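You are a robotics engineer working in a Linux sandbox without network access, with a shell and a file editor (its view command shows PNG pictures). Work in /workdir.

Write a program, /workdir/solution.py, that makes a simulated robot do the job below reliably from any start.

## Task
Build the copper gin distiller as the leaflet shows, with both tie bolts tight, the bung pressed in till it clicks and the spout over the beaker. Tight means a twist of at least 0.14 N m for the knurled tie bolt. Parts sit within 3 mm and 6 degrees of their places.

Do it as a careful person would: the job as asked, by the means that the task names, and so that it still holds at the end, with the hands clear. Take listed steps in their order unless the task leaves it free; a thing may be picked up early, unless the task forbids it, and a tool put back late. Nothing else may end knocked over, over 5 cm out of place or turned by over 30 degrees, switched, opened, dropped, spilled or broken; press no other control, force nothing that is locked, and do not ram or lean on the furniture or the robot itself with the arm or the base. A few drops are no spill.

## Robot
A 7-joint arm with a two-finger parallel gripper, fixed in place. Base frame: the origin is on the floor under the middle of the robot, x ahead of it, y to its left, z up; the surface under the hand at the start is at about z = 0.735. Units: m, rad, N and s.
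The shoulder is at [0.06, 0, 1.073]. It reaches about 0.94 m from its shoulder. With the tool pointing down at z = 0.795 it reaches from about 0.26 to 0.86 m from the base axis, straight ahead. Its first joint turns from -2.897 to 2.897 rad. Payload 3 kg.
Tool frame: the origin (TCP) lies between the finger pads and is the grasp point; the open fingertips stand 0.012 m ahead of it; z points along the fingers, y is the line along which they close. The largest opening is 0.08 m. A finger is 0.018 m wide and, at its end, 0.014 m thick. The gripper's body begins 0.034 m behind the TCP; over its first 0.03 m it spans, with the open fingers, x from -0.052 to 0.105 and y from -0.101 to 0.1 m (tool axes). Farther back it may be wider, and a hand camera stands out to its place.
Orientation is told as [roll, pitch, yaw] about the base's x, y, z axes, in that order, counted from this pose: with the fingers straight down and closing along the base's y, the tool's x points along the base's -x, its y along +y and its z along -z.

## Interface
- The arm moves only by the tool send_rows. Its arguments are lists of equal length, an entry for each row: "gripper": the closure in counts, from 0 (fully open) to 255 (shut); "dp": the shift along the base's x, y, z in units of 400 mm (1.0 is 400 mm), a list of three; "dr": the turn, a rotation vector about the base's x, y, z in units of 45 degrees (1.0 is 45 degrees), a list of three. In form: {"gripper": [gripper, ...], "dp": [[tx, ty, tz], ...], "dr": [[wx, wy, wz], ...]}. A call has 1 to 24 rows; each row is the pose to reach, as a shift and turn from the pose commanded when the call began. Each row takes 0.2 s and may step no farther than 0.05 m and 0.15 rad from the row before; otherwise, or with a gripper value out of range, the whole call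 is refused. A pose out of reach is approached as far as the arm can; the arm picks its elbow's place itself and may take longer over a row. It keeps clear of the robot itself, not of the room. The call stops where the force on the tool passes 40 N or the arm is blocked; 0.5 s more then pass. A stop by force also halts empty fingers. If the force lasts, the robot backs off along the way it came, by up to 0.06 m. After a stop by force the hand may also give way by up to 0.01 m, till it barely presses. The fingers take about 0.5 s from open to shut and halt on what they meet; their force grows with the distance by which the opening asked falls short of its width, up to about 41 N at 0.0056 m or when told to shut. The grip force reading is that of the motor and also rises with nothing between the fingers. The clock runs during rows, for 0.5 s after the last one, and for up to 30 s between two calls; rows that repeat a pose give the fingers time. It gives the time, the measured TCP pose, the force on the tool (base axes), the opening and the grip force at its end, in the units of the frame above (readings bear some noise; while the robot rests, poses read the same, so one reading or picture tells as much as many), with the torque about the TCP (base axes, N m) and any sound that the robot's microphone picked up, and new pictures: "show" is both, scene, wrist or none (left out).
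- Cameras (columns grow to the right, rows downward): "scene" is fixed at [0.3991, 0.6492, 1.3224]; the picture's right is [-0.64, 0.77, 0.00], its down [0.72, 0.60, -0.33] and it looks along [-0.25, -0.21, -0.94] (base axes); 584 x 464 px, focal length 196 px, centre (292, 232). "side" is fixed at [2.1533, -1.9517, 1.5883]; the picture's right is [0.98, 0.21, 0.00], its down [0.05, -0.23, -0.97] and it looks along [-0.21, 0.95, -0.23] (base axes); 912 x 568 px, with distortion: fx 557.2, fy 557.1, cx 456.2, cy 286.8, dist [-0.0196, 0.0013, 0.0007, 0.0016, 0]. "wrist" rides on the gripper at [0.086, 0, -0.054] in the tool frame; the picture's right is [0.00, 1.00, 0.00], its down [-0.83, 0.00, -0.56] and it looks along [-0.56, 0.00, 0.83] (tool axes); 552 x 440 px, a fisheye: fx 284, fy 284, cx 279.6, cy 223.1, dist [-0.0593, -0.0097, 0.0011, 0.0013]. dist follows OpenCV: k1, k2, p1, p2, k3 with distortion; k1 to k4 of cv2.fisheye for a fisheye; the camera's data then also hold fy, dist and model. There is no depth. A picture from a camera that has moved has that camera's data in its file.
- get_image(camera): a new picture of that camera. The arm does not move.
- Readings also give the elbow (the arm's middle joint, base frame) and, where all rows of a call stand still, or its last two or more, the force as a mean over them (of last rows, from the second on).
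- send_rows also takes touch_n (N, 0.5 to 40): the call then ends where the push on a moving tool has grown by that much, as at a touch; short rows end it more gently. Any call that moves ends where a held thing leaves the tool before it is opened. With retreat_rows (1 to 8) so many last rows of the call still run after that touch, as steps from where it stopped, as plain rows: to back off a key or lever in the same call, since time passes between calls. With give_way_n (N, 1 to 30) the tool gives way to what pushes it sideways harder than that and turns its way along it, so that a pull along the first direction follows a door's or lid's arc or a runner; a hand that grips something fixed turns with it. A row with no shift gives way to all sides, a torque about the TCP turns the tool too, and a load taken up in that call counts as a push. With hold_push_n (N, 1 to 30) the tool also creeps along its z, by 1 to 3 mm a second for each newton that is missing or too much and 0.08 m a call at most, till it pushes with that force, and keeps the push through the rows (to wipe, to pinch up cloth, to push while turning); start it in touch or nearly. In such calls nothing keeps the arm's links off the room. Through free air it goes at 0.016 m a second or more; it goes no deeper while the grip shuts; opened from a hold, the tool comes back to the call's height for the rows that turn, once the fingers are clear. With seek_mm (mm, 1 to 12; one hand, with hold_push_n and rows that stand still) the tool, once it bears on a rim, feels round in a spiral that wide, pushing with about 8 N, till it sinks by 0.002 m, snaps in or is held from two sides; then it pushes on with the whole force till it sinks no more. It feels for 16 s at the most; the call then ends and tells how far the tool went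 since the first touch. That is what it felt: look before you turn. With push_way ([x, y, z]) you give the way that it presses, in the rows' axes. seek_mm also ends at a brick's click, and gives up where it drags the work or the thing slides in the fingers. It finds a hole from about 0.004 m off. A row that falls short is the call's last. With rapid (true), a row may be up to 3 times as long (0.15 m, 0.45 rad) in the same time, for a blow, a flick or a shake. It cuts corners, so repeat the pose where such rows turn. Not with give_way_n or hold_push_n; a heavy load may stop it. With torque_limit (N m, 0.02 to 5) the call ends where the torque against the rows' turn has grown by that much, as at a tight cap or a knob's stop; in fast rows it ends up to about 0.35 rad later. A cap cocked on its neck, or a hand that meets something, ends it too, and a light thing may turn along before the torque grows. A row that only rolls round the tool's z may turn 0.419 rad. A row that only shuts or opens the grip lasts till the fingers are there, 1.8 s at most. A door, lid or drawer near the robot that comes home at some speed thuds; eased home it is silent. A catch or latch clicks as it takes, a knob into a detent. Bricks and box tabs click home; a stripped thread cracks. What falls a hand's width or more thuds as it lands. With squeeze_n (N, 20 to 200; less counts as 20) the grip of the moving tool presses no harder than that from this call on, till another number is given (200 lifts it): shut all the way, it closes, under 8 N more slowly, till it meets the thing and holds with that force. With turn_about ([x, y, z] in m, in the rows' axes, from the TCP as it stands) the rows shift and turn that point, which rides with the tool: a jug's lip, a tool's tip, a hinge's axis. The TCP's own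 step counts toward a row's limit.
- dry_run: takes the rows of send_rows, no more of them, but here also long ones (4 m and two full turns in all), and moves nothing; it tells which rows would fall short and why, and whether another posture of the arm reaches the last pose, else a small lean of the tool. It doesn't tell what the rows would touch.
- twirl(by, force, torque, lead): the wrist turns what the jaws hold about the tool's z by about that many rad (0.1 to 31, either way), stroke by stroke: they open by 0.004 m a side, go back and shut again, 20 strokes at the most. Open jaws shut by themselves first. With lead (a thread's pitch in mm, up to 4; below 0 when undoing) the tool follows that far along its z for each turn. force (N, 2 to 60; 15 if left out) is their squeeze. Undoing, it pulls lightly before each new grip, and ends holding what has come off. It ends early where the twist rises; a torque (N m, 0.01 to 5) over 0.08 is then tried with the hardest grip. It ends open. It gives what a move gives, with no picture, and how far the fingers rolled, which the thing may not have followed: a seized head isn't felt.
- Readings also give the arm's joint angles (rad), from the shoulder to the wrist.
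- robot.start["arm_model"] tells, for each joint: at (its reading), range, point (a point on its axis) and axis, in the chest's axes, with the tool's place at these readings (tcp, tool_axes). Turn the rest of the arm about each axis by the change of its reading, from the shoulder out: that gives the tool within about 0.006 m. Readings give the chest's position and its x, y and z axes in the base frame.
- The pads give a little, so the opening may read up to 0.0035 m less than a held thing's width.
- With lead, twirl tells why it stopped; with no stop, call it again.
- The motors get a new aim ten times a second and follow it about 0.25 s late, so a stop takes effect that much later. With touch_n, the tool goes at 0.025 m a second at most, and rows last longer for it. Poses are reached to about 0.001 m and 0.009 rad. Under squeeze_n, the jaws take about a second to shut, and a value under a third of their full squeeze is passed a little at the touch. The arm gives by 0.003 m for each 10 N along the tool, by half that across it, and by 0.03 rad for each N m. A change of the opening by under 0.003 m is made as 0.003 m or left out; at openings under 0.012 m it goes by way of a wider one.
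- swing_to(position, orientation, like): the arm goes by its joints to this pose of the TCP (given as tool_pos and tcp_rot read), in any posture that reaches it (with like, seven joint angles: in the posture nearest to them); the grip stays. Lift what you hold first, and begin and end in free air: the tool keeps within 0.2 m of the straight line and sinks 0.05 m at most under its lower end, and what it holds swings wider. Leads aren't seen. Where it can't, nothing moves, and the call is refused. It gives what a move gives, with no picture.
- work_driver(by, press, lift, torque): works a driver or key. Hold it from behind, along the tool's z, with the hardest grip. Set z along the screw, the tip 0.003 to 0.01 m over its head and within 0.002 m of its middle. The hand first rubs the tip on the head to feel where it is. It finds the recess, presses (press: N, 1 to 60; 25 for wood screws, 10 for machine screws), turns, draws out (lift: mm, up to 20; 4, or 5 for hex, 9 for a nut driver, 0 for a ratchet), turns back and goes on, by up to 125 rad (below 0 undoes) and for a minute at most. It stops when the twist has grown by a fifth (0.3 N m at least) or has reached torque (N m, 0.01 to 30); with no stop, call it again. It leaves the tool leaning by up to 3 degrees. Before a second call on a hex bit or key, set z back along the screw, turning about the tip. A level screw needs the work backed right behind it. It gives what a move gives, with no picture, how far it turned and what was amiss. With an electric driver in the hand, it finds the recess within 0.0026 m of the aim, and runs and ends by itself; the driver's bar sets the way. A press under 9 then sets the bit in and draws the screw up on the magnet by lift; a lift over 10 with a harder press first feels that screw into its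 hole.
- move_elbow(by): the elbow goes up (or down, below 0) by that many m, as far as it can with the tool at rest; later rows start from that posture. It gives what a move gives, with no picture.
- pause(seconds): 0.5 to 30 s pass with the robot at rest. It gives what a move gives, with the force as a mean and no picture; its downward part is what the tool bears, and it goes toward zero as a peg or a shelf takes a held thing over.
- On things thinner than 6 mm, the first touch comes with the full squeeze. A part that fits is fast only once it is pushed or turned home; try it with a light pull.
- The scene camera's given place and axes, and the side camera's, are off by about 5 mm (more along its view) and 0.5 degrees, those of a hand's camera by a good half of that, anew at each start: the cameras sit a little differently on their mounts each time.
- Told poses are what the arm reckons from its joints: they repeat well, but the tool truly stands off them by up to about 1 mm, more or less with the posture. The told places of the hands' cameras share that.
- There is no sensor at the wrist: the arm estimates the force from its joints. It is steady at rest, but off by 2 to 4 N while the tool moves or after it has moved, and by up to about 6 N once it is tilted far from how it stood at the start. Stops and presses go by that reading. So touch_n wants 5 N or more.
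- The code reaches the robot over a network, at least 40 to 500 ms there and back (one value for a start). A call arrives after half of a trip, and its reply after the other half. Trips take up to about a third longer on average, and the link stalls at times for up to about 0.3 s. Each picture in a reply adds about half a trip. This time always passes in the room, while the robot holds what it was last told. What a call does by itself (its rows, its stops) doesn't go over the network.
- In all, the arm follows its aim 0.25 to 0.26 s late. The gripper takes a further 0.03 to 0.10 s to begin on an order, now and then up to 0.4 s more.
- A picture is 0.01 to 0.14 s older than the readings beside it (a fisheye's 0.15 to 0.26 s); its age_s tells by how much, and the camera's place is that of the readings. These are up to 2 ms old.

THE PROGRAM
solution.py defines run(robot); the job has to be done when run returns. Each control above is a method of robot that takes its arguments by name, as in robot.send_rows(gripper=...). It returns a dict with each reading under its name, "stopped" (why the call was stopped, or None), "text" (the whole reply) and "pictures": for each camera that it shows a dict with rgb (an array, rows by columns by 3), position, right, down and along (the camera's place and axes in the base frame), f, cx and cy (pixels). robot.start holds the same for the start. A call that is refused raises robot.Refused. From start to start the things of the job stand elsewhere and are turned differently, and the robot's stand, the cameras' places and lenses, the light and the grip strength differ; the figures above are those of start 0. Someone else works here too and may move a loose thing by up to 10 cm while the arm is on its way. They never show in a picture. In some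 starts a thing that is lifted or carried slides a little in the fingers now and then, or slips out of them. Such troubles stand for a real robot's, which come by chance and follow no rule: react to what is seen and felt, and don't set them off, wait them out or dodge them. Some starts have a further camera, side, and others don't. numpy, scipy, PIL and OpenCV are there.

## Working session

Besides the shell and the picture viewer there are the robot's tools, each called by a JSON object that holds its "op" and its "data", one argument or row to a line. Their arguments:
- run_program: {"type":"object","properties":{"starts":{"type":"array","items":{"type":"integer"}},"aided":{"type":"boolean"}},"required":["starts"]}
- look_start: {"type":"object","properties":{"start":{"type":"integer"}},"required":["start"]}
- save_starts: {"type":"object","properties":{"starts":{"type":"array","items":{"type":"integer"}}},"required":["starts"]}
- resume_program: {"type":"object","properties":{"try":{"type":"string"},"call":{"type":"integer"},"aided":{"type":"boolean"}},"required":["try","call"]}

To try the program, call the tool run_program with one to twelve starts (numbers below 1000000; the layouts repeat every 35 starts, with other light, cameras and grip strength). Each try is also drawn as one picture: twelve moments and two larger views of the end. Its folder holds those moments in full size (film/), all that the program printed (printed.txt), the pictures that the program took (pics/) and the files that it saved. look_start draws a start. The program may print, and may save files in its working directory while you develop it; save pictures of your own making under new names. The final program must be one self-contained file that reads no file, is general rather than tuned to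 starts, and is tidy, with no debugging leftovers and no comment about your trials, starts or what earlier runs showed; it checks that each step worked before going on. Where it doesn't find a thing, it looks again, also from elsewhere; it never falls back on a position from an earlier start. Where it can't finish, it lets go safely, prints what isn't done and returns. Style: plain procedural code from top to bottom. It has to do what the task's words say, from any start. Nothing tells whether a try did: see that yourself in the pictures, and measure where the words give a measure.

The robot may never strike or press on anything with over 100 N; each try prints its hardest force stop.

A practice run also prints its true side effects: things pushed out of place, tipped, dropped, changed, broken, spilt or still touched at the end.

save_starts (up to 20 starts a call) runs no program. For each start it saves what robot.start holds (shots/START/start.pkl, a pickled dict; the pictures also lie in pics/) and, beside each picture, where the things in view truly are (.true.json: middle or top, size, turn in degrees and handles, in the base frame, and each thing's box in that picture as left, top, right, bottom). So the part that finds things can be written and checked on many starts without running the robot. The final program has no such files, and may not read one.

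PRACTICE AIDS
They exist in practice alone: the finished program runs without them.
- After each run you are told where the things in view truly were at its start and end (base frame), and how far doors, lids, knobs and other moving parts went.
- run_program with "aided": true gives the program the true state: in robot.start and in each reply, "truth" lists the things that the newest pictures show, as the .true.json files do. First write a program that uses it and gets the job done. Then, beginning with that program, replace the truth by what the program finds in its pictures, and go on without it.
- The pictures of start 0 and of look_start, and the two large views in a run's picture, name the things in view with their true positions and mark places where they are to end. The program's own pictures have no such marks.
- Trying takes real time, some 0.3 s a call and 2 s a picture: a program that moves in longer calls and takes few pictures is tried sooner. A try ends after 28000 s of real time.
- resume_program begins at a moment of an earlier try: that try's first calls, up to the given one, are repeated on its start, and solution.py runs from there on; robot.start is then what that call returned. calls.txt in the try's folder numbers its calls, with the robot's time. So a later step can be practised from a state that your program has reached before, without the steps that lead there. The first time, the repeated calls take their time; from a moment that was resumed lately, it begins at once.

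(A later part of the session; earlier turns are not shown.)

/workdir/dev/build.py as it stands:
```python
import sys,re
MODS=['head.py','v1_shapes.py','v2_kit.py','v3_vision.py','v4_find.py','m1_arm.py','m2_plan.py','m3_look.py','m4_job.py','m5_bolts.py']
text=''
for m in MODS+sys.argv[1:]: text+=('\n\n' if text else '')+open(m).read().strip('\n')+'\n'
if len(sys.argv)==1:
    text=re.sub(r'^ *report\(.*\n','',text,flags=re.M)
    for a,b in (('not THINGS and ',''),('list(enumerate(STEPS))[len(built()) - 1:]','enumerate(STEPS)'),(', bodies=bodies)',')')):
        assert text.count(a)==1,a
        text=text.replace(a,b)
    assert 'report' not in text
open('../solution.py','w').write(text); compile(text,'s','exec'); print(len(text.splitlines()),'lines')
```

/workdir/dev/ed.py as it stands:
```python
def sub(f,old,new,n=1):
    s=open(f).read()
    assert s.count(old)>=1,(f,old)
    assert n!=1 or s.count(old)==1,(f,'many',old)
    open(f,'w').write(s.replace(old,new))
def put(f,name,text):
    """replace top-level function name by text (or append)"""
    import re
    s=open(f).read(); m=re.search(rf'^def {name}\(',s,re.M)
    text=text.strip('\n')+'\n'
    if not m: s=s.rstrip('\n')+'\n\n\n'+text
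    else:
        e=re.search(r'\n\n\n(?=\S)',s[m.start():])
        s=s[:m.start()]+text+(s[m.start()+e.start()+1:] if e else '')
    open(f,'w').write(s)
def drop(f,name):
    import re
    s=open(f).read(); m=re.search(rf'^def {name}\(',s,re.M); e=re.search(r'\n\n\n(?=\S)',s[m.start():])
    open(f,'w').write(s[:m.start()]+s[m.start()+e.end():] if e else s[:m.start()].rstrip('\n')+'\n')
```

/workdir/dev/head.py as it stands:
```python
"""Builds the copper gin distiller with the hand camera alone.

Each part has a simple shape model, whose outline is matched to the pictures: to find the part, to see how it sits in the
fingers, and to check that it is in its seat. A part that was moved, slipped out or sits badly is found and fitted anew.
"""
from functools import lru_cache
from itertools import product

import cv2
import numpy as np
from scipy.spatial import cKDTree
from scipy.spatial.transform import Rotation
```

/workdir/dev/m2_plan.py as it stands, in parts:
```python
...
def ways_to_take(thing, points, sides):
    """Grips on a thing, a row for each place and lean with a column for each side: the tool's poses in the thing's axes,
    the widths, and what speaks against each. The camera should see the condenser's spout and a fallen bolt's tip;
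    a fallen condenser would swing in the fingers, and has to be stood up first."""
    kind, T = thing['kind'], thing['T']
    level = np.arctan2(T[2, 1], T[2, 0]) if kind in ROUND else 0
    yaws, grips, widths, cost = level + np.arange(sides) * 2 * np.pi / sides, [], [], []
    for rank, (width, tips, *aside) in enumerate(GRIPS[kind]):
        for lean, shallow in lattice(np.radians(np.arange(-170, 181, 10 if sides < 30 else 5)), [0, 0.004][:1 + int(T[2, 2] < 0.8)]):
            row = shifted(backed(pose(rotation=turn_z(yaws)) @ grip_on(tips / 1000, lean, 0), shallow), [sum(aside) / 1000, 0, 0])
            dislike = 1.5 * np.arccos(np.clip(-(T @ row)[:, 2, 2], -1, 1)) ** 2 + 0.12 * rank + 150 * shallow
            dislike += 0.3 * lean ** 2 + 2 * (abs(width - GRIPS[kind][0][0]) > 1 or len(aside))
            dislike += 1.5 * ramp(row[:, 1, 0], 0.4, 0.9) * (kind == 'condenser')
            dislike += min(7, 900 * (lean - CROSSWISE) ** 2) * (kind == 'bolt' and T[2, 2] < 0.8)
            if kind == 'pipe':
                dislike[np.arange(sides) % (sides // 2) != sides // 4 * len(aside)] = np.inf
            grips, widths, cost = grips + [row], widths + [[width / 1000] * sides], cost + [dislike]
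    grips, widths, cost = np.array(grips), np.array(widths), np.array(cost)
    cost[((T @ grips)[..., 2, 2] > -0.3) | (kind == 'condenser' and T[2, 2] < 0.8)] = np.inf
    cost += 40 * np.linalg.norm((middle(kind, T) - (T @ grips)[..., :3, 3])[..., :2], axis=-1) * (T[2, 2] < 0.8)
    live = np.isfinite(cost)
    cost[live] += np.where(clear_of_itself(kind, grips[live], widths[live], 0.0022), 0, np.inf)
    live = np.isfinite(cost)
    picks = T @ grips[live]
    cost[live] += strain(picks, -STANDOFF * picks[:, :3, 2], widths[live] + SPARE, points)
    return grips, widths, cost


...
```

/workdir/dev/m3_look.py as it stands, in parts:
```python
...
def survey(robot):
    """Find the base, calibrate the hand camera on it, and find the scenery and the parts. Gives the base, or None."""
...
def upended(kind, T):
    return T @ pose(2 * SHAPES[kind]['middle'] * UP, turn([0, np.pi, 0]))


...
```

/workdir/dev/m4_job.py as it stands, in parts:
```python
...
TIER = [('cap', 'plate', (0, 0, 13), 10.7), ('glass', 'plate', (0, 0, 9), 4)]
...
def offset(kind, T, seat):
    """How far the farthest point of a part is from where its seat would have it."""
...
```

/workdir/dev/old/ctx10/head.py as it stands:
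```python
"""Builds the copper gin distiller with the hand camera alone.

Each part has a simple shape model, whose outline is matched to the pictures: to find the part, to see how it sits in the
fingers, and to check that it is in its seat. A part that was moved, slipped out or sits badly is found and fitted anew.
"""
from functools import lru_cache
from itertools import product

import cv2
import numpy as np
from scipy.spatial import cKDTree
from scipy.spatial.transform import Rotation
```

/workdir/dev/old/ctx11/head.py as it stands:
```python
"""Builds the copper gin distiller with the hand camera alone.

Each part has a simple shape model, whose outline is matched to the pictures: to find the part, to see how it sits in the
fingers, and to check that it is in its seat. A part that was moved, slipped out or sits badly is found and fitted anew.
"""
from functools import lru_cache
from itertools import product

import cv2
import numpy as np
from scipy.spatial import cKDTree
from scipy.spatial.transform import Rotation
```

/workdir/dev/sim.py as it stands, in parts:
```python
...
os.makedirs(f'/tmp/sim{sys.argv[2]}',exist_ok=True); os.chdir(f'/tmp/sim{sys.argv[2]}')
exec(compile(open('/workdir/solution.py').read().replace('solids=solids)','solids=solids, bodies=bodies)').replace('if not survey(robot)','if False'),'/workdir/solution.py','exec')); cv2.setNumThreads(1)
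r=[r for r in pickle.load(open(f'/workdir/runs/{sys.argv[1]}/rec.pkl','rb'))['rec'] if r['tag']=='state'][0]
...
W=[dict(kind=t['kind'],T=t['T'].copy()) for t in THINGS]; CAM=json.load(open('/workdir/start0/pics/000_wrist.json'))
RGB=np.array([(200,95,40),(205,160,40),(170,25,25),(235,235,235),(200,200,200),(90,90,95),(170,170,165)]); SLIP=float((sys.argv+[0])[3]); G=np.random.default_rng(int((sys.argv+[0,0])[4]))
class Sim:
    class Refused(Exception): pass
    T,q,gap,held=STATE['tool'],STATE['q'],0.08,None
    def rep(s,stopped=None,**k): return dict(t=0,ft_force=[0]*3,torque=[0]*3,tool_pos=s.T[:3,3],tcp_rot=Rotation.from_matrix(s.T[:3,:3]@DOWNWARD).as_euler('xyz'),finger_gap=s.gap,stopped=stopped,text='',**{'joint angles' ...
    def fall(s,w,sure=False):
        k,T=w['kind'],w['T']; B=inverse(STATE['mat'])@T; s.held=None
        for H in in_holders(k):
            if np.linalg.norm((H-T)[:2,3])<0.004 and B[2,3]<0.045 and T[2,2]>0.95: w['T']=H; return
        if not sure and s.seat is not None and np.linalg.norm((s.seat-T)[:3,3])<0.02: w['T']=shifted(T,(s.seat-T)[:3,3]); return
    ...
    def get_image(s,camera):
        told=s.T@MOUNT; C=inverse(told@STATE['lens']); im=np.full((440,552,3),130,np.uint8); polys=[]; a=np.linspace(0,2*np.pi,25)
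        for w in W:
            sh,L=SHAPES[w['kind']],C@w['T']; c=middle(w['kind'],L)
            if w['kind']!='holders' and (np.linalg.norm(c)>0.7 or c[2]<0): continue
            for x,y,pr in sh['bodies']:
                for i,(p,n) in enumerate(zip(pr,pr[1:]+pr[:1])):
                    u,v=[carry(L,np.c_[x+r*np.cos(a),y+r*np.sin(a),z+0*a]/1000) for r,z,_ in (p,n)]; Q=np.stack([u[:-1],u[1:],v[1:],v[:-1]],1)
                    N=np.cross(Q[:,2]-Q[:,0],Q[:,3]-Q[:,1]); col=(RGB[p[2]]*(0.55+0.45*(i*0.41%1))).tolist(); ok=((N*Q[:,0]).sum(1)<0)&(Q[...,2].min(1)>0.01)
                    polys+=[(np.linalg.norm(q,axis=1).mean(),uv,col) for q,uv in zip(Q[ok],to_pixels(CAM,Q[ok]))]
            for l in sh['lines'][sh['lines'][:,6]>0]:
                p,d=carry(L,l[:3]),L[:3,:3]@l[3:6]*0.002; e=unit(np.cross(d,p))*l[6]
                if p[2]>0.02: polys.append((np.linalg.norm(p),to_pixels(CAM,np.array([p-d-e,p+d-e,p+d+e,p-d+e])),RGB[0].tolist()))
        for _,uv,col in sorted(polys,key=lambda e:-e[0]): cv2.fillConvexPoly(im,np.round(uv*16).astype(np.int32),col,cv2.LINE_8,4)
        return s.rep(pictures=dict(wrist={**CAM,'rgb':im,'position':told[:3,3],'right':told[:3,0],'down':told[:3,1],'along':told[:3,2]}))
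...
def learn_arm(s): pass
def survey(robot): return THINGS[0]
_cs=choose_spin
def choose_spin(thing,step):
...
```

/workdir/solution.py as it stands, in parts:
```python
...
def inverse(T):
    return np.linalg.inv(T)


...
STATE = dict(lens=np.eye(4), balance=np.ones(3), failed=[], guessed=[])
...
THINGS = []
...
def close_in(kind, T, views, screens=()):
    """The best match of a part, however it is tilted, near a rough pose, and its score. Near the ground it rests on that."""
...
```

```bash
cd /workdir/dev; awk 'length>135 {print FILENAME": "length": "$0}' head.py v[1-4]_*.py m[1-5]_*.py; sed -n 1,149p v3_vision.py; python -m pyflakes ../solution.py 2>&1 | head
```

```text
m2_plan.py: 140:              chamber=[(58, 20), (58, 28), (58, 8)], basket=[(44, 20), (44, 6)], head=[(20.6, 32.5), (58, 0)], bolt=[(22, 157.5), (22, 152)],
m3_look.py: 137:     return T[2, 2] < 0.98 or kind == 'cap' and close_in(kind, upended(kind, T), thing['views'])[0] > close_in(kind, T, thing['views'])[0]
m4_job.py: 139:          ('plate', 'base', (0, 0, 84.2), 4), *TIER, ('plate', 'glass', (0, 0, 24.1), 4), *TIER, ('plate', 'glass', (0, 0, 24.1), 4), *TIER,
m4_job.py: 141:     if not (best > least and offset(kind, free, seat) < 0.8 * play or score > max(least, 0.8 * best) and offset(kind, sitting, seat) < play):

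# ---------------------------------------------------------------- pictures

MOUNT = pose([0.0863, 0.0002, -0.0545], np.array([[0, 1, 0], [-0.827, 0, -0.5622], [-0.5622, 0, 0.827]]).T)
STATE = dict(lens=np.eye(4), balance=np.ones(3), failed=[], guessed=[])


def to_pixels(view, c):
    """Pixels of points that are given in the camera's own axes."""
    radial = np.hypot(c[..., 0], c[..., 1]) + 1e-9
    angle = np.arctan2(radial, c[..., 2])
    k, a2 = view['dist'], angle * angle
    scale = angle * (1 + a2 * (k[0] + a2 * (k[1] + a2 * (k[2] + a2 * k[3])))) / radial
    return np.stack([view['cx'] + view['f'] * scale * c[..., 0], view['cy'] + view['fy'] * scale * c[..., 1]], -1)


def camera(view):
    return view['told'] @ STATE['lens']


def project(view, points):
    return to_pixels(view, carry(inverse(camera(view)), points))


def paint(mask, pixels, value, margin):
    corners = cv2.convexHull(np.round(pixels).astype(np.int32))
    cv2.fillConvexPoly(mask, corners, value)
    cv2.polylines(mask, [corners], True, value, 2 * margin)


def make_view(picture, gap):
    """A wrist picture with its edges, its materials and a mask: 2 for the room, 1 for the fingers, 0 for the rest."""
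    axes = Rotation.from_matrix(np.array([picture['right'], picture['down'], picture['along']]).T).as_matrix()
    view = {key: picture[key] for key in ('f', 'fy', 'cx', 'cy', 'dist')}
    rgb = cv2.GaussianBlur(np.asarray(picture['rgb'], np.float32), (0, 0), 0.6)
    gx, gy = cv2.Sobel(rgb, -1, 1, 0) / 8, cv2.Sobel(rgb, -1, 0, 1) / 8
    doubled = np.stack([(gx * gx - gy * gy).sum(-1), 2 * (gx * gy).sum(-1)], -1)
    size = np.linalg.norm(doubled, axis=-1) + 1e-6
    contrast = np.sqrt(size) / (rgb.mean(-1) + 25)
    crisp = np.maximum(0, contrast - 0.6 * cv2.GaussianBlur(contrast, (0, 0), 2.5) - 0.004)
    view.update(told=pose(picture['position'], axes), gap=gap, rgb=rgb, blur=None,
                edges=doubled * (crisp / (crisp + 0.015) / size)[..., None])
    mask = np.zeros(rgb.shape[:2], np.uint8)
    cv2.circle(mask[:-5, :-5], (round(view['cx']), round(view['cy'])), round(0.93 * view['f']), 2, -1)
    mask[:5], mask[:, :5] = 0, 0
    from_tool = inverse(MOUNT @ STATE['lens'])
    brink = to_pixels(view, np.array([[-1, y, 0.28] for y in np.linspace(-2, 2, 25)]) @ from_tool[:3, :3].T)
    cv2.fillPoly(mask, [np.vstack([brink, brink[::-1] + [0, 400]]).astype(np.int32)], 0)
    fingers = np.full_like(mask, 2)
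    for side in (-1, 1):
        for y0, y1, z0, z1 in ((0, 0.0155, -0.009, 0.012), (0.008, 0.023, -0.02, -0.008), (0.009, 0.028, -0.04, -0.02)):
            corners = lattice([-0.0105, 0.0105], side * (gap / 2 + np.array([y0, y1])), [z0, z1])
            paint(fingers, to_pixels(view, carry(from_tool, corners)), 1, 2)
    view.update(mask=np.minimum(mask, fingers), known=np.full(mask.shape, 9, np.float32))
    sort_colours(view)
    return view


def sort_colours(view):
    hue, saturation, value = cv2.split(cv2.cvtColor((view['rgb'] * STATE['balance']).astype(np.float32), cv2.COLOR_RGB2HSV))
    hue = (hue + 90) % 360 - 90
    vivid = ramp(saturation + 0.0009 * (value - 150), 0.48, 0.6) * ramp(value, 12, 30)
    glare = 0.6 * ramp(view['rgb'].max(-1), 225, 248)
    bright = np.maximum(ramp(value / (cv2.blur(value, (41, 41)) + 1), 1.0, 1.25), ramp(value, 170, 220))
    grey = ramp(saturation, 0.3, 0.15)
    colours = [np.maximum(vivid * ramp(hue, 6, 11) * ramp(hue, 34, 27), glare),
               np.maximum(vivid * ramp(hue, 27, 35) * ramp(hue, 75, 60), glare),
               vivid * ramp(hue, -25, -12) * ramp(hue, 12, 7),
               bright * grey, (0.7 + 0.3 * bright) * grey, 1 - vivid, np.ones_like(hue)]
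    view['colours'] = np.rint(255 * np.stack(colours, -1)).astype(np.uint8)


def pixel_index(view, c):
    """For points in the camera's axes: the flat index of each one's pixel, and the mask value that it needs to be seen."""
    rows, columns = view['mask'].shape
    uv = np.rint(to_pixels(view, c)).astype(np.int32)
    index = np.clip(uv[..., 1], 0, rows - 1) * columns + np.clip(uv[..., 0], 0, columns - 1)
    return index * (c[..., 2] > 0), 1 + (np.abs(c[..., 0]) > view['gap'] / 2 - 0.001)


def in_sight(view, points):
    index, need = pixel_index(view, carry(inverse(camera(view)), points))
    return view['mask'].ravel()[index] >= need


def sample(image, uv):
    return cv2.remap(image, uv.astype(np.float32), None, cv2.INTER_LINEAR)


def inside(shape, points):
    """Which points, given in the shape's axes, lie within its turned bodies."""
    points, out = (1000 * points).astype(np.float32), np.zeros(points.shape[:-1], bool)
    for x, y, low, grid in shape['solids']:
        r = (np.hypot(points[..., 0] - x, points[..., 1] - y) * 4).astype(int)
        z = ((points[..., 2] - low) * 4 + 1).astype(int)
        out |= grid[np.clip(z, 0, len(grid) - 1), np.minimum(r, grid.shape[1] - 1)]
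    return out


def hidden(shape, points, eye):
    """Which points the shape hides from the eye; both are given in the shape's axes."""
    steps = np.cumsum(0.001 + 0.0002 * np.arange(32))
    return inside(shape, points[:, None] + unit(eye - points)[:, None] * steps[:, None]).any(1)


def screened(view, points, screens):
    """Which points lie behind the screens, things that are given as (kind, pose)."""
    out = np.zeros(len(points), bool)
    for kind, T in screens:
        out |= hidden(SHAPES[kind], carry(inverse(T), points), carry(inverse(T), camera(view)[:3, 3]))
    return out


def outline(shape, eye):
    """The edges that a shape shows to an eye, as rows of point, direction and weight."""
    parts, line = [shape['rims']], shape['lines']
    x, y, r, z, slope = shape['flanks'].T
    cosine = (r + slope * (eye[2] - z)) / (np.hypot(eye[0] - x, eye[1] - y) + 1e-9)
    across = unit(np.cross(line[:, 3:6], eye - line[:, :3])) * line[:, 6:]
    for side in (-1, 1):
        a = np.arctan2(eye[1] - y, eye[0] - x) + side * np.arccos(np.clip(cosine, -1, 1))
        along = unit(np.stack([slope * np.cos(a), slope * np.sin(a), np.ones_like(a)], -1))
        parts.append(np.c_[x + r * np.cos(a), y + r * np.sin(a), z, along, np.ones_like(a)][np.abs(cosine) < 0.95])
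        parts.append(np.c_[line[:, :3] + side * across, line[:, 3:6], np.where(line[:, 6] > 0, 1, 0.5)])
    edge = np.vstack(parts)
    edge[:, 6] *= np.linalg.norm(np.cross(edge[:, 3:6], unit(eye - edge[:, :3])), axis=1)
    return edge[~hidden(shape, edge[:, :3], eye)]


@lru_cache(8000)
def sketch(kind, key):
    """A few skin and edge points of a part as seen from a rounded direction and distance."""
    shape, (*way, far) = SHAPES[kind], np.unravel_index(key, (13, 13, 13, 16))
    eye = shape['middle'] + unit(np.array(way) - 6) * 0.05 * 1.5 ** far
    skin = shape['skin'][(unit(eye - shape['skin'][:, :3]) * shape['skin'][:, 3:6]).sum(1) > 0.3]
    skin = spread(skin[skin[:, 6] != ANY] if (skin[:, 6] != ANY).any() else shape['skin'], 90)
    skin = skin[np.argsort(hidden(shape, skin[:, :3], eye), kind='stable')[:24]]
    edge = outline(shape, eye)
    return np.vstack([skin, spread(edge, 232) if len(edge) else np.zeros((232, 7))]).astype(np.float32)


def edge_field(view, blur):
    if view['blur'] != blur:
        field = cv2.GaussianBlur(view['edges'], (0, 0), blur) * np.float32(1 + 0.45 * blur)
        size = np.maximum(1, cv2.magnitude(*cv2.split(field)))
        view.update(blur=blur, field=(field / size[..., None]).reshape(-1, 2).astype(np.float16))
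    return view['field']
python3.13: No module named pyflakes
```

```bash
cd /workdir/dev; python - <<'EOF'
from ed import *
sub('m2_plan.py',"""head=[(20.6, 32.5), (58, 0)], bolt=[(22, 157.5), (22, 152)],
             condenser=[(20.6, 161), (38, 132), (38, 85)], pipe=""","""head=[(20.6, 32.5), (58, 0)],
             bolt=[(22, 157.5), (22, 152)], condenser=[(20.6, 161), (38, 132), (38, 85)],
             pipe=""")
sub('m4_job.py',"""         ('plate', 'base', (0, 0, 84.2), 4), *TIER, ('plate', 'glass', (0, 0, 24.1), 4), *TIER, ('plate', 'glass', (0, 0, 24.1), 4), *TIER,
""","""         ('plate', 'base', (0, 0, 84.2), 4), *TIER,
         ('plate', 'glass', (0, 0, 24.1), 4), *TIER,
         ('plate', 'glass', (0, 0, 24.1), 4), *TIER,
""")
sub('m4_job.py',"""    if not (best > least and offset(kind, free, seat) < 0.8 * play or score > max(least, 0.8 * best) and offset(kind, sitting, seat) < play):
""","""    if not (best > least and offset(kind, free, seat) < 0.8 * play
            or score > max(least, 0.8 * best) and offset(kind, sitting, seat) < play):
""")
sub('m3_look.py',"""    kind, T = thing['kind'], thing['T']
    return T[2, 2] < 0.98 or kind == 'cap' and close_in(kind, upended(kind, T), thing['views'])[0] > close_in(kind, T, thing['views'])[0]
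""","""    kind, T, views = thing['kind'], thing['T'], thing['views']
    return T[2, 2] < 0.98 or kind == 'cap' and close_in(kind, upended(kind, T), views)[0] > close_in(kind, T, views)[0]
""")
EOF
python build.py; cp head.py v[1-4]_*.py m[1-5]_*.py old/ctx11/; cp ../solution.py old/final_030.py; timeout 500 python sim.py 027_start27 27 0 1
```

```text
1787 lines
The still is built.
ended 156 s 173 MB
```

{"op": "run_program", "data": {
  "starts": [51,52,58,57,45,56]
}}

```text
start 51: the program crashed; ended at 119 s after 65 calls; force stops 0; side effects: none; picture: runs/030_start51/film.png
truly, at the start (base frame, m): bubble plate middle [0.565, 0.335, 0.754], turned 7.0 degrees; bubble cap middle [0.361, 0.357, 0.752], turned 50.0 degrees; sight glass middle [0.493, 0.465, 0.758], turned 171.0 degrees; bubble plate middle [0.233, 0.351, 0.756], turned 44.0 degrees; bubble cap middle [0.458, 0.533, 0.752], turned 92.0 degrees; sight glass middle [0.466, 0.351, 0.758], turned -77.0 degrees; bubble plate middle [0.287, 0.105, 0.756], turned -75.0 degrees; bubble cap middle [0.328, 0.415, 0.752], turned -90.0 degrees; sight glass middle [0.328, 0.495, 0.758], turned -90.0 degrees; botanical chamber middle [0.508, -0.045, 0.764], turned -90.0 degrees; botanical basket middle [0.418, -0.04, 0.757], turned -90.0 degrees; distiller head middle [0.447, -0.359, 0.757], turned 77.0 degrees; condenser middle [0.416, -0.217, 0.831], turned 101.0 degrees; swan neck pipe middle [0.348, -0.115, 0.773], turned -90.0 degrees; dial thermometer middle [0.274, -0.092, 0.762], turned -150.0 degrees; receiving beaker middle [0.289, 0.006, 0.771], turned 86.0 degrees
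truly, at the end (base frame, m): bubble plate middle [0.565, 0.335, 0.754], turned 7.0 degrees; bubble cap middle [0.361, 0.357, 0.752], turned 50.0 degrees; sight glass middle [0.493, 0.465, 0.758], turned 171.0 degrees; bubble plate middle [0.233, 0.351, 0.756], turned 44.0 degrees; bubble cap middle [0.458, 0.533, 0.752], turned 92.0 degrees; sight glass middle [0.466, 0.351, 0.758], turned -77.0 degrees; bubble plate middle [0.287, 0.105, 0.756], turned -75.0 degrees; bubble cap middle [0.328, 0.415, 0.752], turned -90.0 degrees; sight glass middle [0.328, 0.495, 0.758], turned -90.0 degrees; botanical chamber middle [0.508, -0.045, 0.764], turned -90.0 degrees; botanical basket middle [0.418, -0.04, 0.757], turned -90.0 degrees; distiller head middle [0.447, -0.359, 0.757], turned 77.0 degrees; condenser middle [0.416, -0.217, 0.831], turned 101.0 degrees; swan neck pipe middle [0.348, -0.115, 0.773], turned -90.0 degrees; dial thermometer middle [0.274, -0.092, 0.762], turned -150.0 degrees; receiving beaker middle [0.289, 0.006, 0.771], turned 86.0 degrees
Traceback (most recent call last):
  File "solution.py", line 1775, in run
    if not survey(robot):
           ~~~~~~^^^^^^^
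  File "solution.py", line 1168, in survey
    for thing in list(filter(doubtful, THINGS)):
                 ~~~~^^^^^^^^^^^^^^^^^^^^^^^^^^
  File "solution.py", line 1249, in doubtful
    kind, T, views = thing['kind'], thing['T'], thing['views']
                                                ~~~~~^^^^^^^^^
KeyError: 'views'

start 52: the program crashed; ended at 122 s after 64 calls; force stops 0; side effects: none; picture: runs/030_start52/film.png
truly, at the start (base frame, m): bubble plate middle [0.348, 0.663, 0.754], turned 121.0 degrees; bubble cap middle [0.146, 0.598, 0.752], turned -34.0 degrees; sight glass middle [0.176, 0.747, 0.758], turned -101.0 degrees; bubble plate middle [0.251, 0.37, 0.756], turned -4.0 degrees; bubble cap middle [0.236, 0.685, 0.752], turned -156.0 degrees; sight glass middle [0.122, 0.681, 0.758], turned -45.0 degrees; bubble plate middle [0.332, 0.285, 0.756], turned -123.0 degrees; bubble cap middle [0.115, 0.561, 0.752], turned -45.0 degrees; sight glass middle [0.059, 0.617, 0.758], turned -45.0 degrees; botanical chamber middle [0.598, 0.387, 0.764], turned -51.0 degrees; botanical basket middle [0.501, 0.303, 0.757], turned -45.0 degrees; distiller head middle [0.61, 0.278, 0.766], turned -45.0 degrees; condenser middle [0.525, 0.109, 0.831], turned -152.0 degrees; swan neck pipe middle [0.504, 0.2, 0.773], turned -45.0 degrees; dial thermometer middle [0.458, 0.088, 0.762], turned 62.0 degrees; receiving beaker middle [0.394, 0.234, 0.771], turned -70.0 degrees
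truly, at the end (base frame, m): bubble plate middle [0.348, 0.663, 0.754], turned 121.0 degrees; bubble cap middle [0.146, 0.598, 0.752], turned -34.0 degrees; sight glass middle [0.176, 0.747, 0.758], turned -101.0 degrees; bubble plate middle [0.251, 0.37, 0.756], turned -4.0 degrees; bubble cap middle [0.236, 0.685, 0.752], turned -156.0 degrees; sight glass middle [0.122, 0.681, 0.758], turned -45.0 degrees; bubble plate middle [0.332, 0.285, 0.756], turned -123.0 degrees; bubble cap middle [0.115, 0.561, 0.752], turned -45.0 degrees; sight glass middle [0.059, 0.617, 0.758], turned -45.0 degrees; botanical chamber middle [0.598, 0.387, 0.764], turned -51.0 degrees; botanical basket middle [0.501, 0.303, 0.757], turned -45.0 degrees; distiller head middle [0.61, 0.278, 0.766], turned -45.0 degrees; condenser middle [0.525, 0.109, 0.831], turned -152.0 degrees; swan neck pipe middle [0.504, 0.2, 0.773], turned -45.0 degrees; dial thermometer middle [0.458, 0.088, 0.762], turned 62.0 degrees; receiving beaker middle [0.394, 0.234, 0.771], turned -70.0 degrees
Traceback (most recent call last):
  File "solution.py", line 1775, in run
    if not survey(robot):
           ~~~~~~^^^^^^^
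  File "solution.py", line 1168, in survey
    for thing in list(filter(doubtful, THINGS)):
                 ~~~~^^^^^^^^^^^^^^^^^^^^^^^^^^
  File "solution.py", line 1249, in doubtful
    kind, T, views = thing['kind'], thing['T'], thing['views']
                                                ~~~~~^^^^^^^^^
KeyError: 'views'

start 58: the program crashed; ended at 95 s after 61 calls; force stops 0; side effects: none; picture: runs/030_start58/film.png
truly, at the start (base frame, m): bubble plate middle [0.724, 0.121, 0.747], turned -7.0 degrees; bubble cap middle [0.374, 0.401, 0.752], turned -80.0 degrees; sight glass middle [0.533, 0.545, 0.758], turned -100.0 degrees; bubble plate middle [0.358, 0.138, 0.756], turned -26.0 degrees; sight glass middle [0.617, 0.47, 0.758], turned 72.0 degrees; bubble plate middle [0.34, 0.304, 0.756], turned 63.0 degrees; bubble cap middle [0.428, 0.465, 0.752], turned -90.0 degrees; sight glass middle [0.428, 0.545, 0.758], turned -90.0 degrees; botanical chamber middle [0.608, 0.005, 0.764], turned -90.0 degrees; botanical basket middle [0.518, 0.01, 0.757], turned -90.0 degrees; distiller head middle [0.371, -0.183, 0.766], turned -141.0 degrees; condenser middle [0.51, -0.312, 0.822], turned -55.0 degrees; swan neck pipe middle [0.448, -0.065, 0.773], turned -90.0 degrees; dial thermometer middle [0.471, -0.224, 0.762], turned -121.0 degrees; receiving beaker middle [0.449, 0.075, 0.771], turned -167.0 degrees; knurled tie bolt middle [0.624, -0.159, 0.827], turned -90.0 degrees
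truly, at the end (base frame, m): bubble plate middle [0.724, 0.121, 0.747], turned -7.0 degrees; bubble cap middle [0.374, 0.401, 0.752], turned -80.0 degrees; sight glass middle [0.533, 0.545, 0.758], turned -100.0 degrees; bubble plate middle [0.358, 0.138, 0.756], turned -26.0 degrees; bubble cap middle [0.359, 0.549, 0.752], turned 135.0 degrees; sight glass middle [0.617, 0.47, 0.758], turned 72.0 degrees; bubble plate middle [0.34, 0.304, 0.756], turned 63.0 degrees; bubble cap middle [0.428, 0.465, 0.752], turned -90.0 degrees; sight glass middle [0.428, 0.545, 0.758], turned -90.0 degrees; botanical chamber middle [0.608, 0.005, 0.764], turned -90.0 degrees; botanical basket middle [0.518, 0.01, 0.757], turned -90.0 degrees; distiller head middle [0.371, -0.183, 0.766], turned -141.0 degrees; condenser middle [0.51, -0.312, 0.822], turned -55.0 degrees; swan neck pipe middle [0.448, -0.065, 0.773], turned -90.0 degrees; dial thermometer middle [0.471, -0.224, 0.762], turned -121.0 degrees; receiving beaker middle [0.449, 0.075, 0.771], turned -167.0 degrees
Traceback (most recent call last):
  File "solution.py", line 1775, in run
    if not survey(robot):
           ~~~~~~^^^^^^^
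  File "solution.py", line 1168, in survey
    for thing in list(filter(doubtful, THINGS)):
                 ~~~~^^^^^^^^^^^^^^^^^^^^^^^^^^
  File "solution.py", line 1249, in doubtful
    kind, T, views = thing['kind'], thing['T'], thing['views']
                                                ~~~~~^^^^^^^^^
KeyError: 'views'

start 57: the program crashed; ended at 101 s after 57 calls; force stops 0; side effects: none; picture: runs/030_start57/film.png
truly, at the start (base frame, m): bubble plate middle [0.766, 0.22, 0.747], turned -137.0 degrees; bubble cap middle [0.541, 0.57, 0.752], turned 5.0 degrees; sight glass middle [0.658, 0.545, 0.758], turned -90.0 degrees; bubble plate middle [0.392, 0.53, 0.756], turned -139.0 degrees; bubble cap middle [0.562, 0.442, 0.752], turned -159.0 degrees; sight glass middle [0.582, 0.627, 0.758], turned 11.0 degrees; bubble plate middle [0.432, 0.36, 0.756], turned 143.0 degrees; bubble cap middle [0.478, 0.465, 0.752], turned -90.0 degrees; sight glass middle [0.478, 0.545, 0.758], turned -90.0 degrees; botanical chamber middle [0.742, -0.058, 0.755], turned 96.0 degrees; botanical basket middle [0.482, 0.143, 0.757], turned -110.0 degrees; distiller head middle [0.628, -0.085, 0.766], turned -90.0 degrees; condenser middle [0.607, -0.275, 0.822], turned -28.0 degrees; swan neck pipe middle [0.498, -0.065, 0.773], turned -90.0 degrees; dial thermometer middle [0.408, -0.133, 0.762], turned -167.0 degrees; receiving beaker middle [0.38, 0.254, 0.771], turned 176.0 degrees
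truly, at the end (base frame, m): bubble plate middle [0.766, 0.22, 0.747], turned -137.0 degrees; bubble cap middle [0.541, 0.57, 0.752], turned 5.0 degrees; sight glass middle [0.658, 0.545, 0.758], turned -90.0 degrees; bubble plate middle [0.392, 0.53, 0.756], turned -139.0 degrees; bubble cap middle [0.562, 0.442, 0.752], turned -159.0 degrees; sight glass middle [0.582, 0.627, 0.758], turned 11.0 degrees; bubble plate middle [0.432, 0.36, 0.756], turned 143.0 degrees; bubble cap middle [0.478, 0.465, 0.752], turned -90.0 degrees; sight glass middle [0.478, 0.545, 0.758], turned -90.0 degrees; botanical chamber middle [0.742, -0.058, 0.755], turned 96.0 degrees; botanical basket middle [0.482, 0.143, 0.757], turned -110.0 degrees; distiller head middle [0.628, -0.085, 0.766], turned -90.0 degrees; condenser middle [0.607, -0.275, 0.822], turned -28.0 degrees; swan neck pipe middle [0.498, -0.065, 0.773], turned -90.0 degrees; dial thermometer middle [0.408, -0.133, 0.762], turned -167.0 degrees; receiving beaker middle [0.38, 0.254, 0.771], turned 176.0 degrees
Traceback (most recent call last):
  File "solution.py", line 1775, in run
    if not survey(robot):
           ~~~~~~^^^^^^^
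  File "solution.py", line 1168, in survey
    for thing in list(filter(doubtful, THINGS)):
                 ~~~~^^^^^^^^^^^^^^^^^^^^^^^^^^
  File "solution.py", line 1249, in doubtful
    kind, T, views = thing['kind'], thing['T'], thing['views']
                                                ~~~~~^^^^^^^^^
KeyError: 'views'

start 45: the program crashed; ended at 90 s after 56 calls; force stops 0; side effects: none; picture: runs/030_start45/film.png
truly, at the start (base frame, m): bubble plate middle [0.722, 0.361, 0.76], turned -134.0 degrees; bubble cap middle [0.66, 0.591, 0.747], turned 36.0 degrees; sight glass middle [0.594, 0.417, 0.758], turned 11.0 degrees; bubble plate middle [0.439, 0.457, 0.756], turned 60.0 degrees; bubble cap middle [0.506, 0.551, 0.752], turned -61.0 degrees; sight glass middle [0.695, 0.503, 0.758], turned -77.0 degrees; bubble plate middle [0.549, 0.336, 0.762], turned 176.0 degrees; bubble cap middle [0.528, 0.415, 0.752], turned -90.0 degrees; sight glass middle [0.528, 0.495, 0.758], turned -90.0 degrees; botanical chamber middle [0.708, -0.045, 0.764], turned -90.0 degrees; botanical basket middle [0.448, 0.255, 0.757], turned -125.0 degrees; distiller head middle [0.678, -0.135, 0.766], turned -90.0 degrees; condenser middle [0.583, -0.277, 0.831], turned 84.0 degrees; swan neck pipe middle [0.548, -0.115, 0.773], turned -90.0 degrees; dial thermometer middle [0.463, -0.236, 0.762], turned -16.0 degrees; receiving beaker middle [0.541, 0.135, 0.771], turned -38.0 degrees
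truly, at the end (base frame, m): bubble plate middle [0.722, 0.361, 0.76], turned -134.0 degrees; bubble cap middle [0.66, 0.591, 0.747], turned 36.0 degrees; sight glass middle [0.594, 0.417, 0.758], turned 11.0 degrees; bubble plate middle [0.439, 0.457, 0.756], turned 60.0 degrees; bubble cap middle [0.506, 0.551, 0.752], turned -61.0 degrees; sight glass middle [0.695, 0.503, 0.758], turned -77.0 degrees; bubble plate middle [0.549, 0.336, 0.762], turned 176.0 degrees; bubble cap middle [0.528, 0.415, 0.752], turned -90.0 degrees; sight glass middle [0.528, 0.495, 0.758], turned -90.0 degrees; botanical chamber middle [0.708, -0.045, 0.764], turned -90.0 degrees; botanical basket middle [0.448, 0.255, 0.757], turned -125.0 degrees; distiller head middle [0.678, -0.135, 0.766], turned -90.0 degrees; condenser middle [0.583, -0.277, 0.831], turned 84.0 degrees; swan neck pipe middle [0.548, -0.115, 0.773], turned -90.0 degrees; dial thermometer middle [0.463, -0.236, 0.762], turned -16.0 degrees; receiving beaker middle [0.541, 0.135, 0.771], turned -38.0 degrees
Traceback (most recent call last):
  File "solution.py", line 1775, in run
    if not survey(robot):
           ~~~~~~^^^^^^^
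  File "solution.py", line 1168, in survey
    for thing in list(filter(doubtful, THINGS)):
                 ~~~~^^^^^^^^^^^^^^^^^^^^^^^^^^
  File "solution.py", line 1249, in doubtful
    kind, T, views = thing['kind'], thing['T'], thing['views']
                                                ~~~~~^^^^^^^^^
KeyError: 'views'

start 56: the program crashed; ended at 102 s after 64 calls; force stops 0; side effects: none; picture: runs/030_start56/film.png
truly, at the start (base frame, m): bubble plate middle [0.646, -0.183, 0.76], turned -38.0 degrees; bubble cap middle [0.729, 0.08, 0.752], turned -39.0 degrees; sight glass middle [0.759, -0.022, 0.758], turned 124.0 degrees; bubble plate middle [0.315, -0.199, 0.756], turned 10.0 degrees; bubble cap middle [0.832, 0.041, 0.743], turned 132.0 degrees; sight glass middle [0.614, -0.051, 0.758], turned 20.0 degrees; bubble plate middle [0.397, -0.01, 0.756], turned -169.0 degrees; bubble cap middle [0.561, 0.026, 0.752], turned -135.0 degrees; sight glass middle [0.617, 0.083, 0.758], turned -135.0 degrees; botanical chamber middle [0.468, -0.474, 0.755], turned 58.0 degrees; botanical basket middle [0.303, -0.359, 0.757], turned -135.0 degrees; distiller head middle [0.083, -0.584, 0.757], turned 23.0 degrees; condenser middle [0.079, -0.421, 0.831], turned -119.0 degrees; swan neck pipe middle [0.2, -0.363, 0.773], turned -135.0 degrees; dial thermometer middle [0.125, -0.356, 0.762], turned -167.0 degrees; receiving beaker middle [0.228, -0.229, 0.771], turned -122.0 degrees
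truly, at the end (base frame, m): bubble plate middle [0.646, -0.183, 0.76], turned -38.0 degrees; bubble cap middle [0.729, 0.08, 0.752], turned -39.0 degrees; sight glass middle [0.759, -0.022, 0.758], turned 124.0 degrees; bubble plate middle [0.315, -0.199, 0.756], turned 10.0 degrees; bubble cap middle [0.832, 0.041, 0.743], turned 132.0 degrees; sight glass middle [0.614, -0.051, 0.758], turned 20.0 degrees; bubble plate middle [0.397, -0.01, 0.756], turned -169.0 degrees; bubble cap middle [0.561, 0.026, 0.752], turned -135.0 degrees; sight glass middle [0.617, 0.083, 0.758], turned -135.0 degrees; botanical chamber middle [0.468, -0.474, 0.755], turned 58.0 degrees; botanical basket middle [0.303, -0.359, 0.757], turned -135.0 degrees; distiller head middle [0.083, -0.584, 0.757], turned 23.0 degrees; condenser middle [0.079, -0.421, 0.831], turned -119.0 degrees; swan neck pipe middle [0.2, -0.363, 0.773], turned -135.0 degrees; dial thermometer middle [0.125, -0.356, 0.762], turned -167.0 degrees; receiving beaker middle [0.228, -0.229, 0.771], turned -122.0 degrees
Traceback (most recent call last):
  File "solution.py", line 1775, in run
    if not survey(robot):
           ~~~~~~^^^^^^^
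  File "solution.py", line 1168, in survey
    for thing in list(filter(doubtful, THINGS)):
                 ~~~~^^^^^^^^^^^^^^^^^^^^^^^^^^
  File "solution.py", line 1249, in doubtful
    kind, T, views = thing['kind'], thing['T'], thing['views']
                                                ~~~~~^^^^^^^^^
KeyError: 'views'
```

```bash
cd /workdir/dev; python - <<'EOF'
from ed import *
sub('m3_look.py',"""    kind, T, views = thing['kind'], thing['T'], thing['views']
    return T[2, 2] < 0.98 or kind == 'cap' and close_in(kind, upended(kind, T), views)[0] > close_in(kind, T, views)[0]
""","""    kind, T, views = thing['kind'], thing['T'], thing.get('views')
    return T[2, 2] < 0.98 or kind == 'cap' and close_in(kind, upended(kind, T), views)[0] > close_in(kind, T, views)[0]
""")
s=open('sim.py').read()
s=s.replace(".replace('if not survey(robot)','if False')","").replace("def survey(robot): return THINGS[0]\n","if os.environ.get('SURVEY'): THINGS.clear(); W[:]=[w for w in W if w['kind'] not in ('counter',)]\nelse:\n    def survey(robot): return THINGS[0]\n")
s=s.replace("C=inverse(told@STATE['lens'])","C=inverse(told@LENS)").replace("class Sim:","LENS=STATE['lens'].copy()\nclass Sim:")
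open('sim.py','w').write(s)
EOF
python build.py; cp head.py v[1-4]_*.py m[1-5]_*.py old/ctx11/; cp ../solution.py old/final_031.py; diff old/final_028.py ../solution.py | grep -c '^[<>]'; SURVEY=1 timeout 560 python -u sim.py 027_start27 27 0 1
```

```text
1787 lines
100
Traceback (most recent call last):
  File "/workdir/dev/sim.py", line 71, in <module>
    import resource,time; (_run(_Robot(robot)) if '_run' in globals() else run(robot)); print('ended',round(time.process_time()),'s',resource.getrusage(0).ru_maxrss//1024,'MB')
                                                                           ~~~^^^^^^^
  File "/workdir/solution.py", line 1775, in run
    if not survey(robot):
           ~~~~~~^^^^^^^
  File "/workdir/solution.py", line 1154, in survey
    close += look_at(robot, centre, 0.22, bearing_of(centre) + yaw, lean)
             ~~~~~~~^^^^^^^^^^^^^^^^^^^^^^^^^^^^^^^^^^^^^^^^^^^^^^^^^^^^^
  File "/workdir/solution.py", line 1118, in look_at
    return look_from(robot, pose(eyes - R @ MOUNT[:3, 3], R), ways ** 2 @ [150, 2, 6])
  File "/workdir/solution.py", line 1107, in look_from
    for _, k in zip(range(3), roomy):
                ~~~^^^^^^^^^^^^^^^^^
  File "/workdir/solution.py", line 1106, in <genexpr>
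    roomy = (k for k in np.argsort(cost) if np.isfinite(cost[k]) and room_at(q[k:k + 1])[0] > 0.027)
                                                                     ~~~~~~~^^^^^^^^^^^^
  File "/workdir/solution.py", line 834, in room_at
    points, tools = thin(cloud(others(held) + STATE['guessed']), 0.007), arm_frames(q)[0]
                         ~~~~~^^^^^^^^^^^^^^^^^^^^^^^^^^^^^^^^^
  File "/workdir/solution.py", line 791, in cloud
    return np.vstack([carry(thing['T'], SHAPES[thing['kind']]['hull']) for thing in things])
                      ~~~~~^^^^^^^^^^^^^^^^^^^^^^^^^^^^^^^^^^^^^^^^^^^
  File "/workdir/solution.py", line 65, in carry
    return np.asarray(points, float) @ T[:3, :3].T + T[:3, 3]
                                       ~^^^^^^^^
TypeError: 'NoneType' object is not subscriptable
```

```bash
cd /workdir/dev; python - <<'EOF'
s=open('sim.py').read()
s=s.replace("W[:]=[w for w in W if w['kind'] not in ('counter',)]","find_scenery=lambda k,v,a:([(1,w['T']) for w in W if w['kind']==k]+[(0,None)])[0]")
open('sim.py','w').write(s)
EOF
SURVEY=1 timeout 560 python -u sim.py 027_start27 27 0 1; diff old/final_028.py ../solution.py | grep '^>' | cut -c1-150 | head -5
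```

```text
The still is built.
ended 411 s 400 MB
>     """A box with a rim of the given size, and its walls a little outside that."""
>     x, y = width / 2 + 6, depth / 2 + 6
>     walls = [((-x, -y, 0), (2 * x, 0, 0)), ((x, -y, 0), (0, 2 * y, 0)), ((-x, y, 0), (0, -2 * y, 0))]
>     sheets = [(*wall, (0, 0, height), colour) for wall in walls] + [((-x, -y, height), (2 * x, 0, 0), (0, 2 * y, 0), ANY)]
>     return make_shape(rods=frame(-width / 2, width / 2, -depth / 2, depth / 2, height), sheets=sheets)
```

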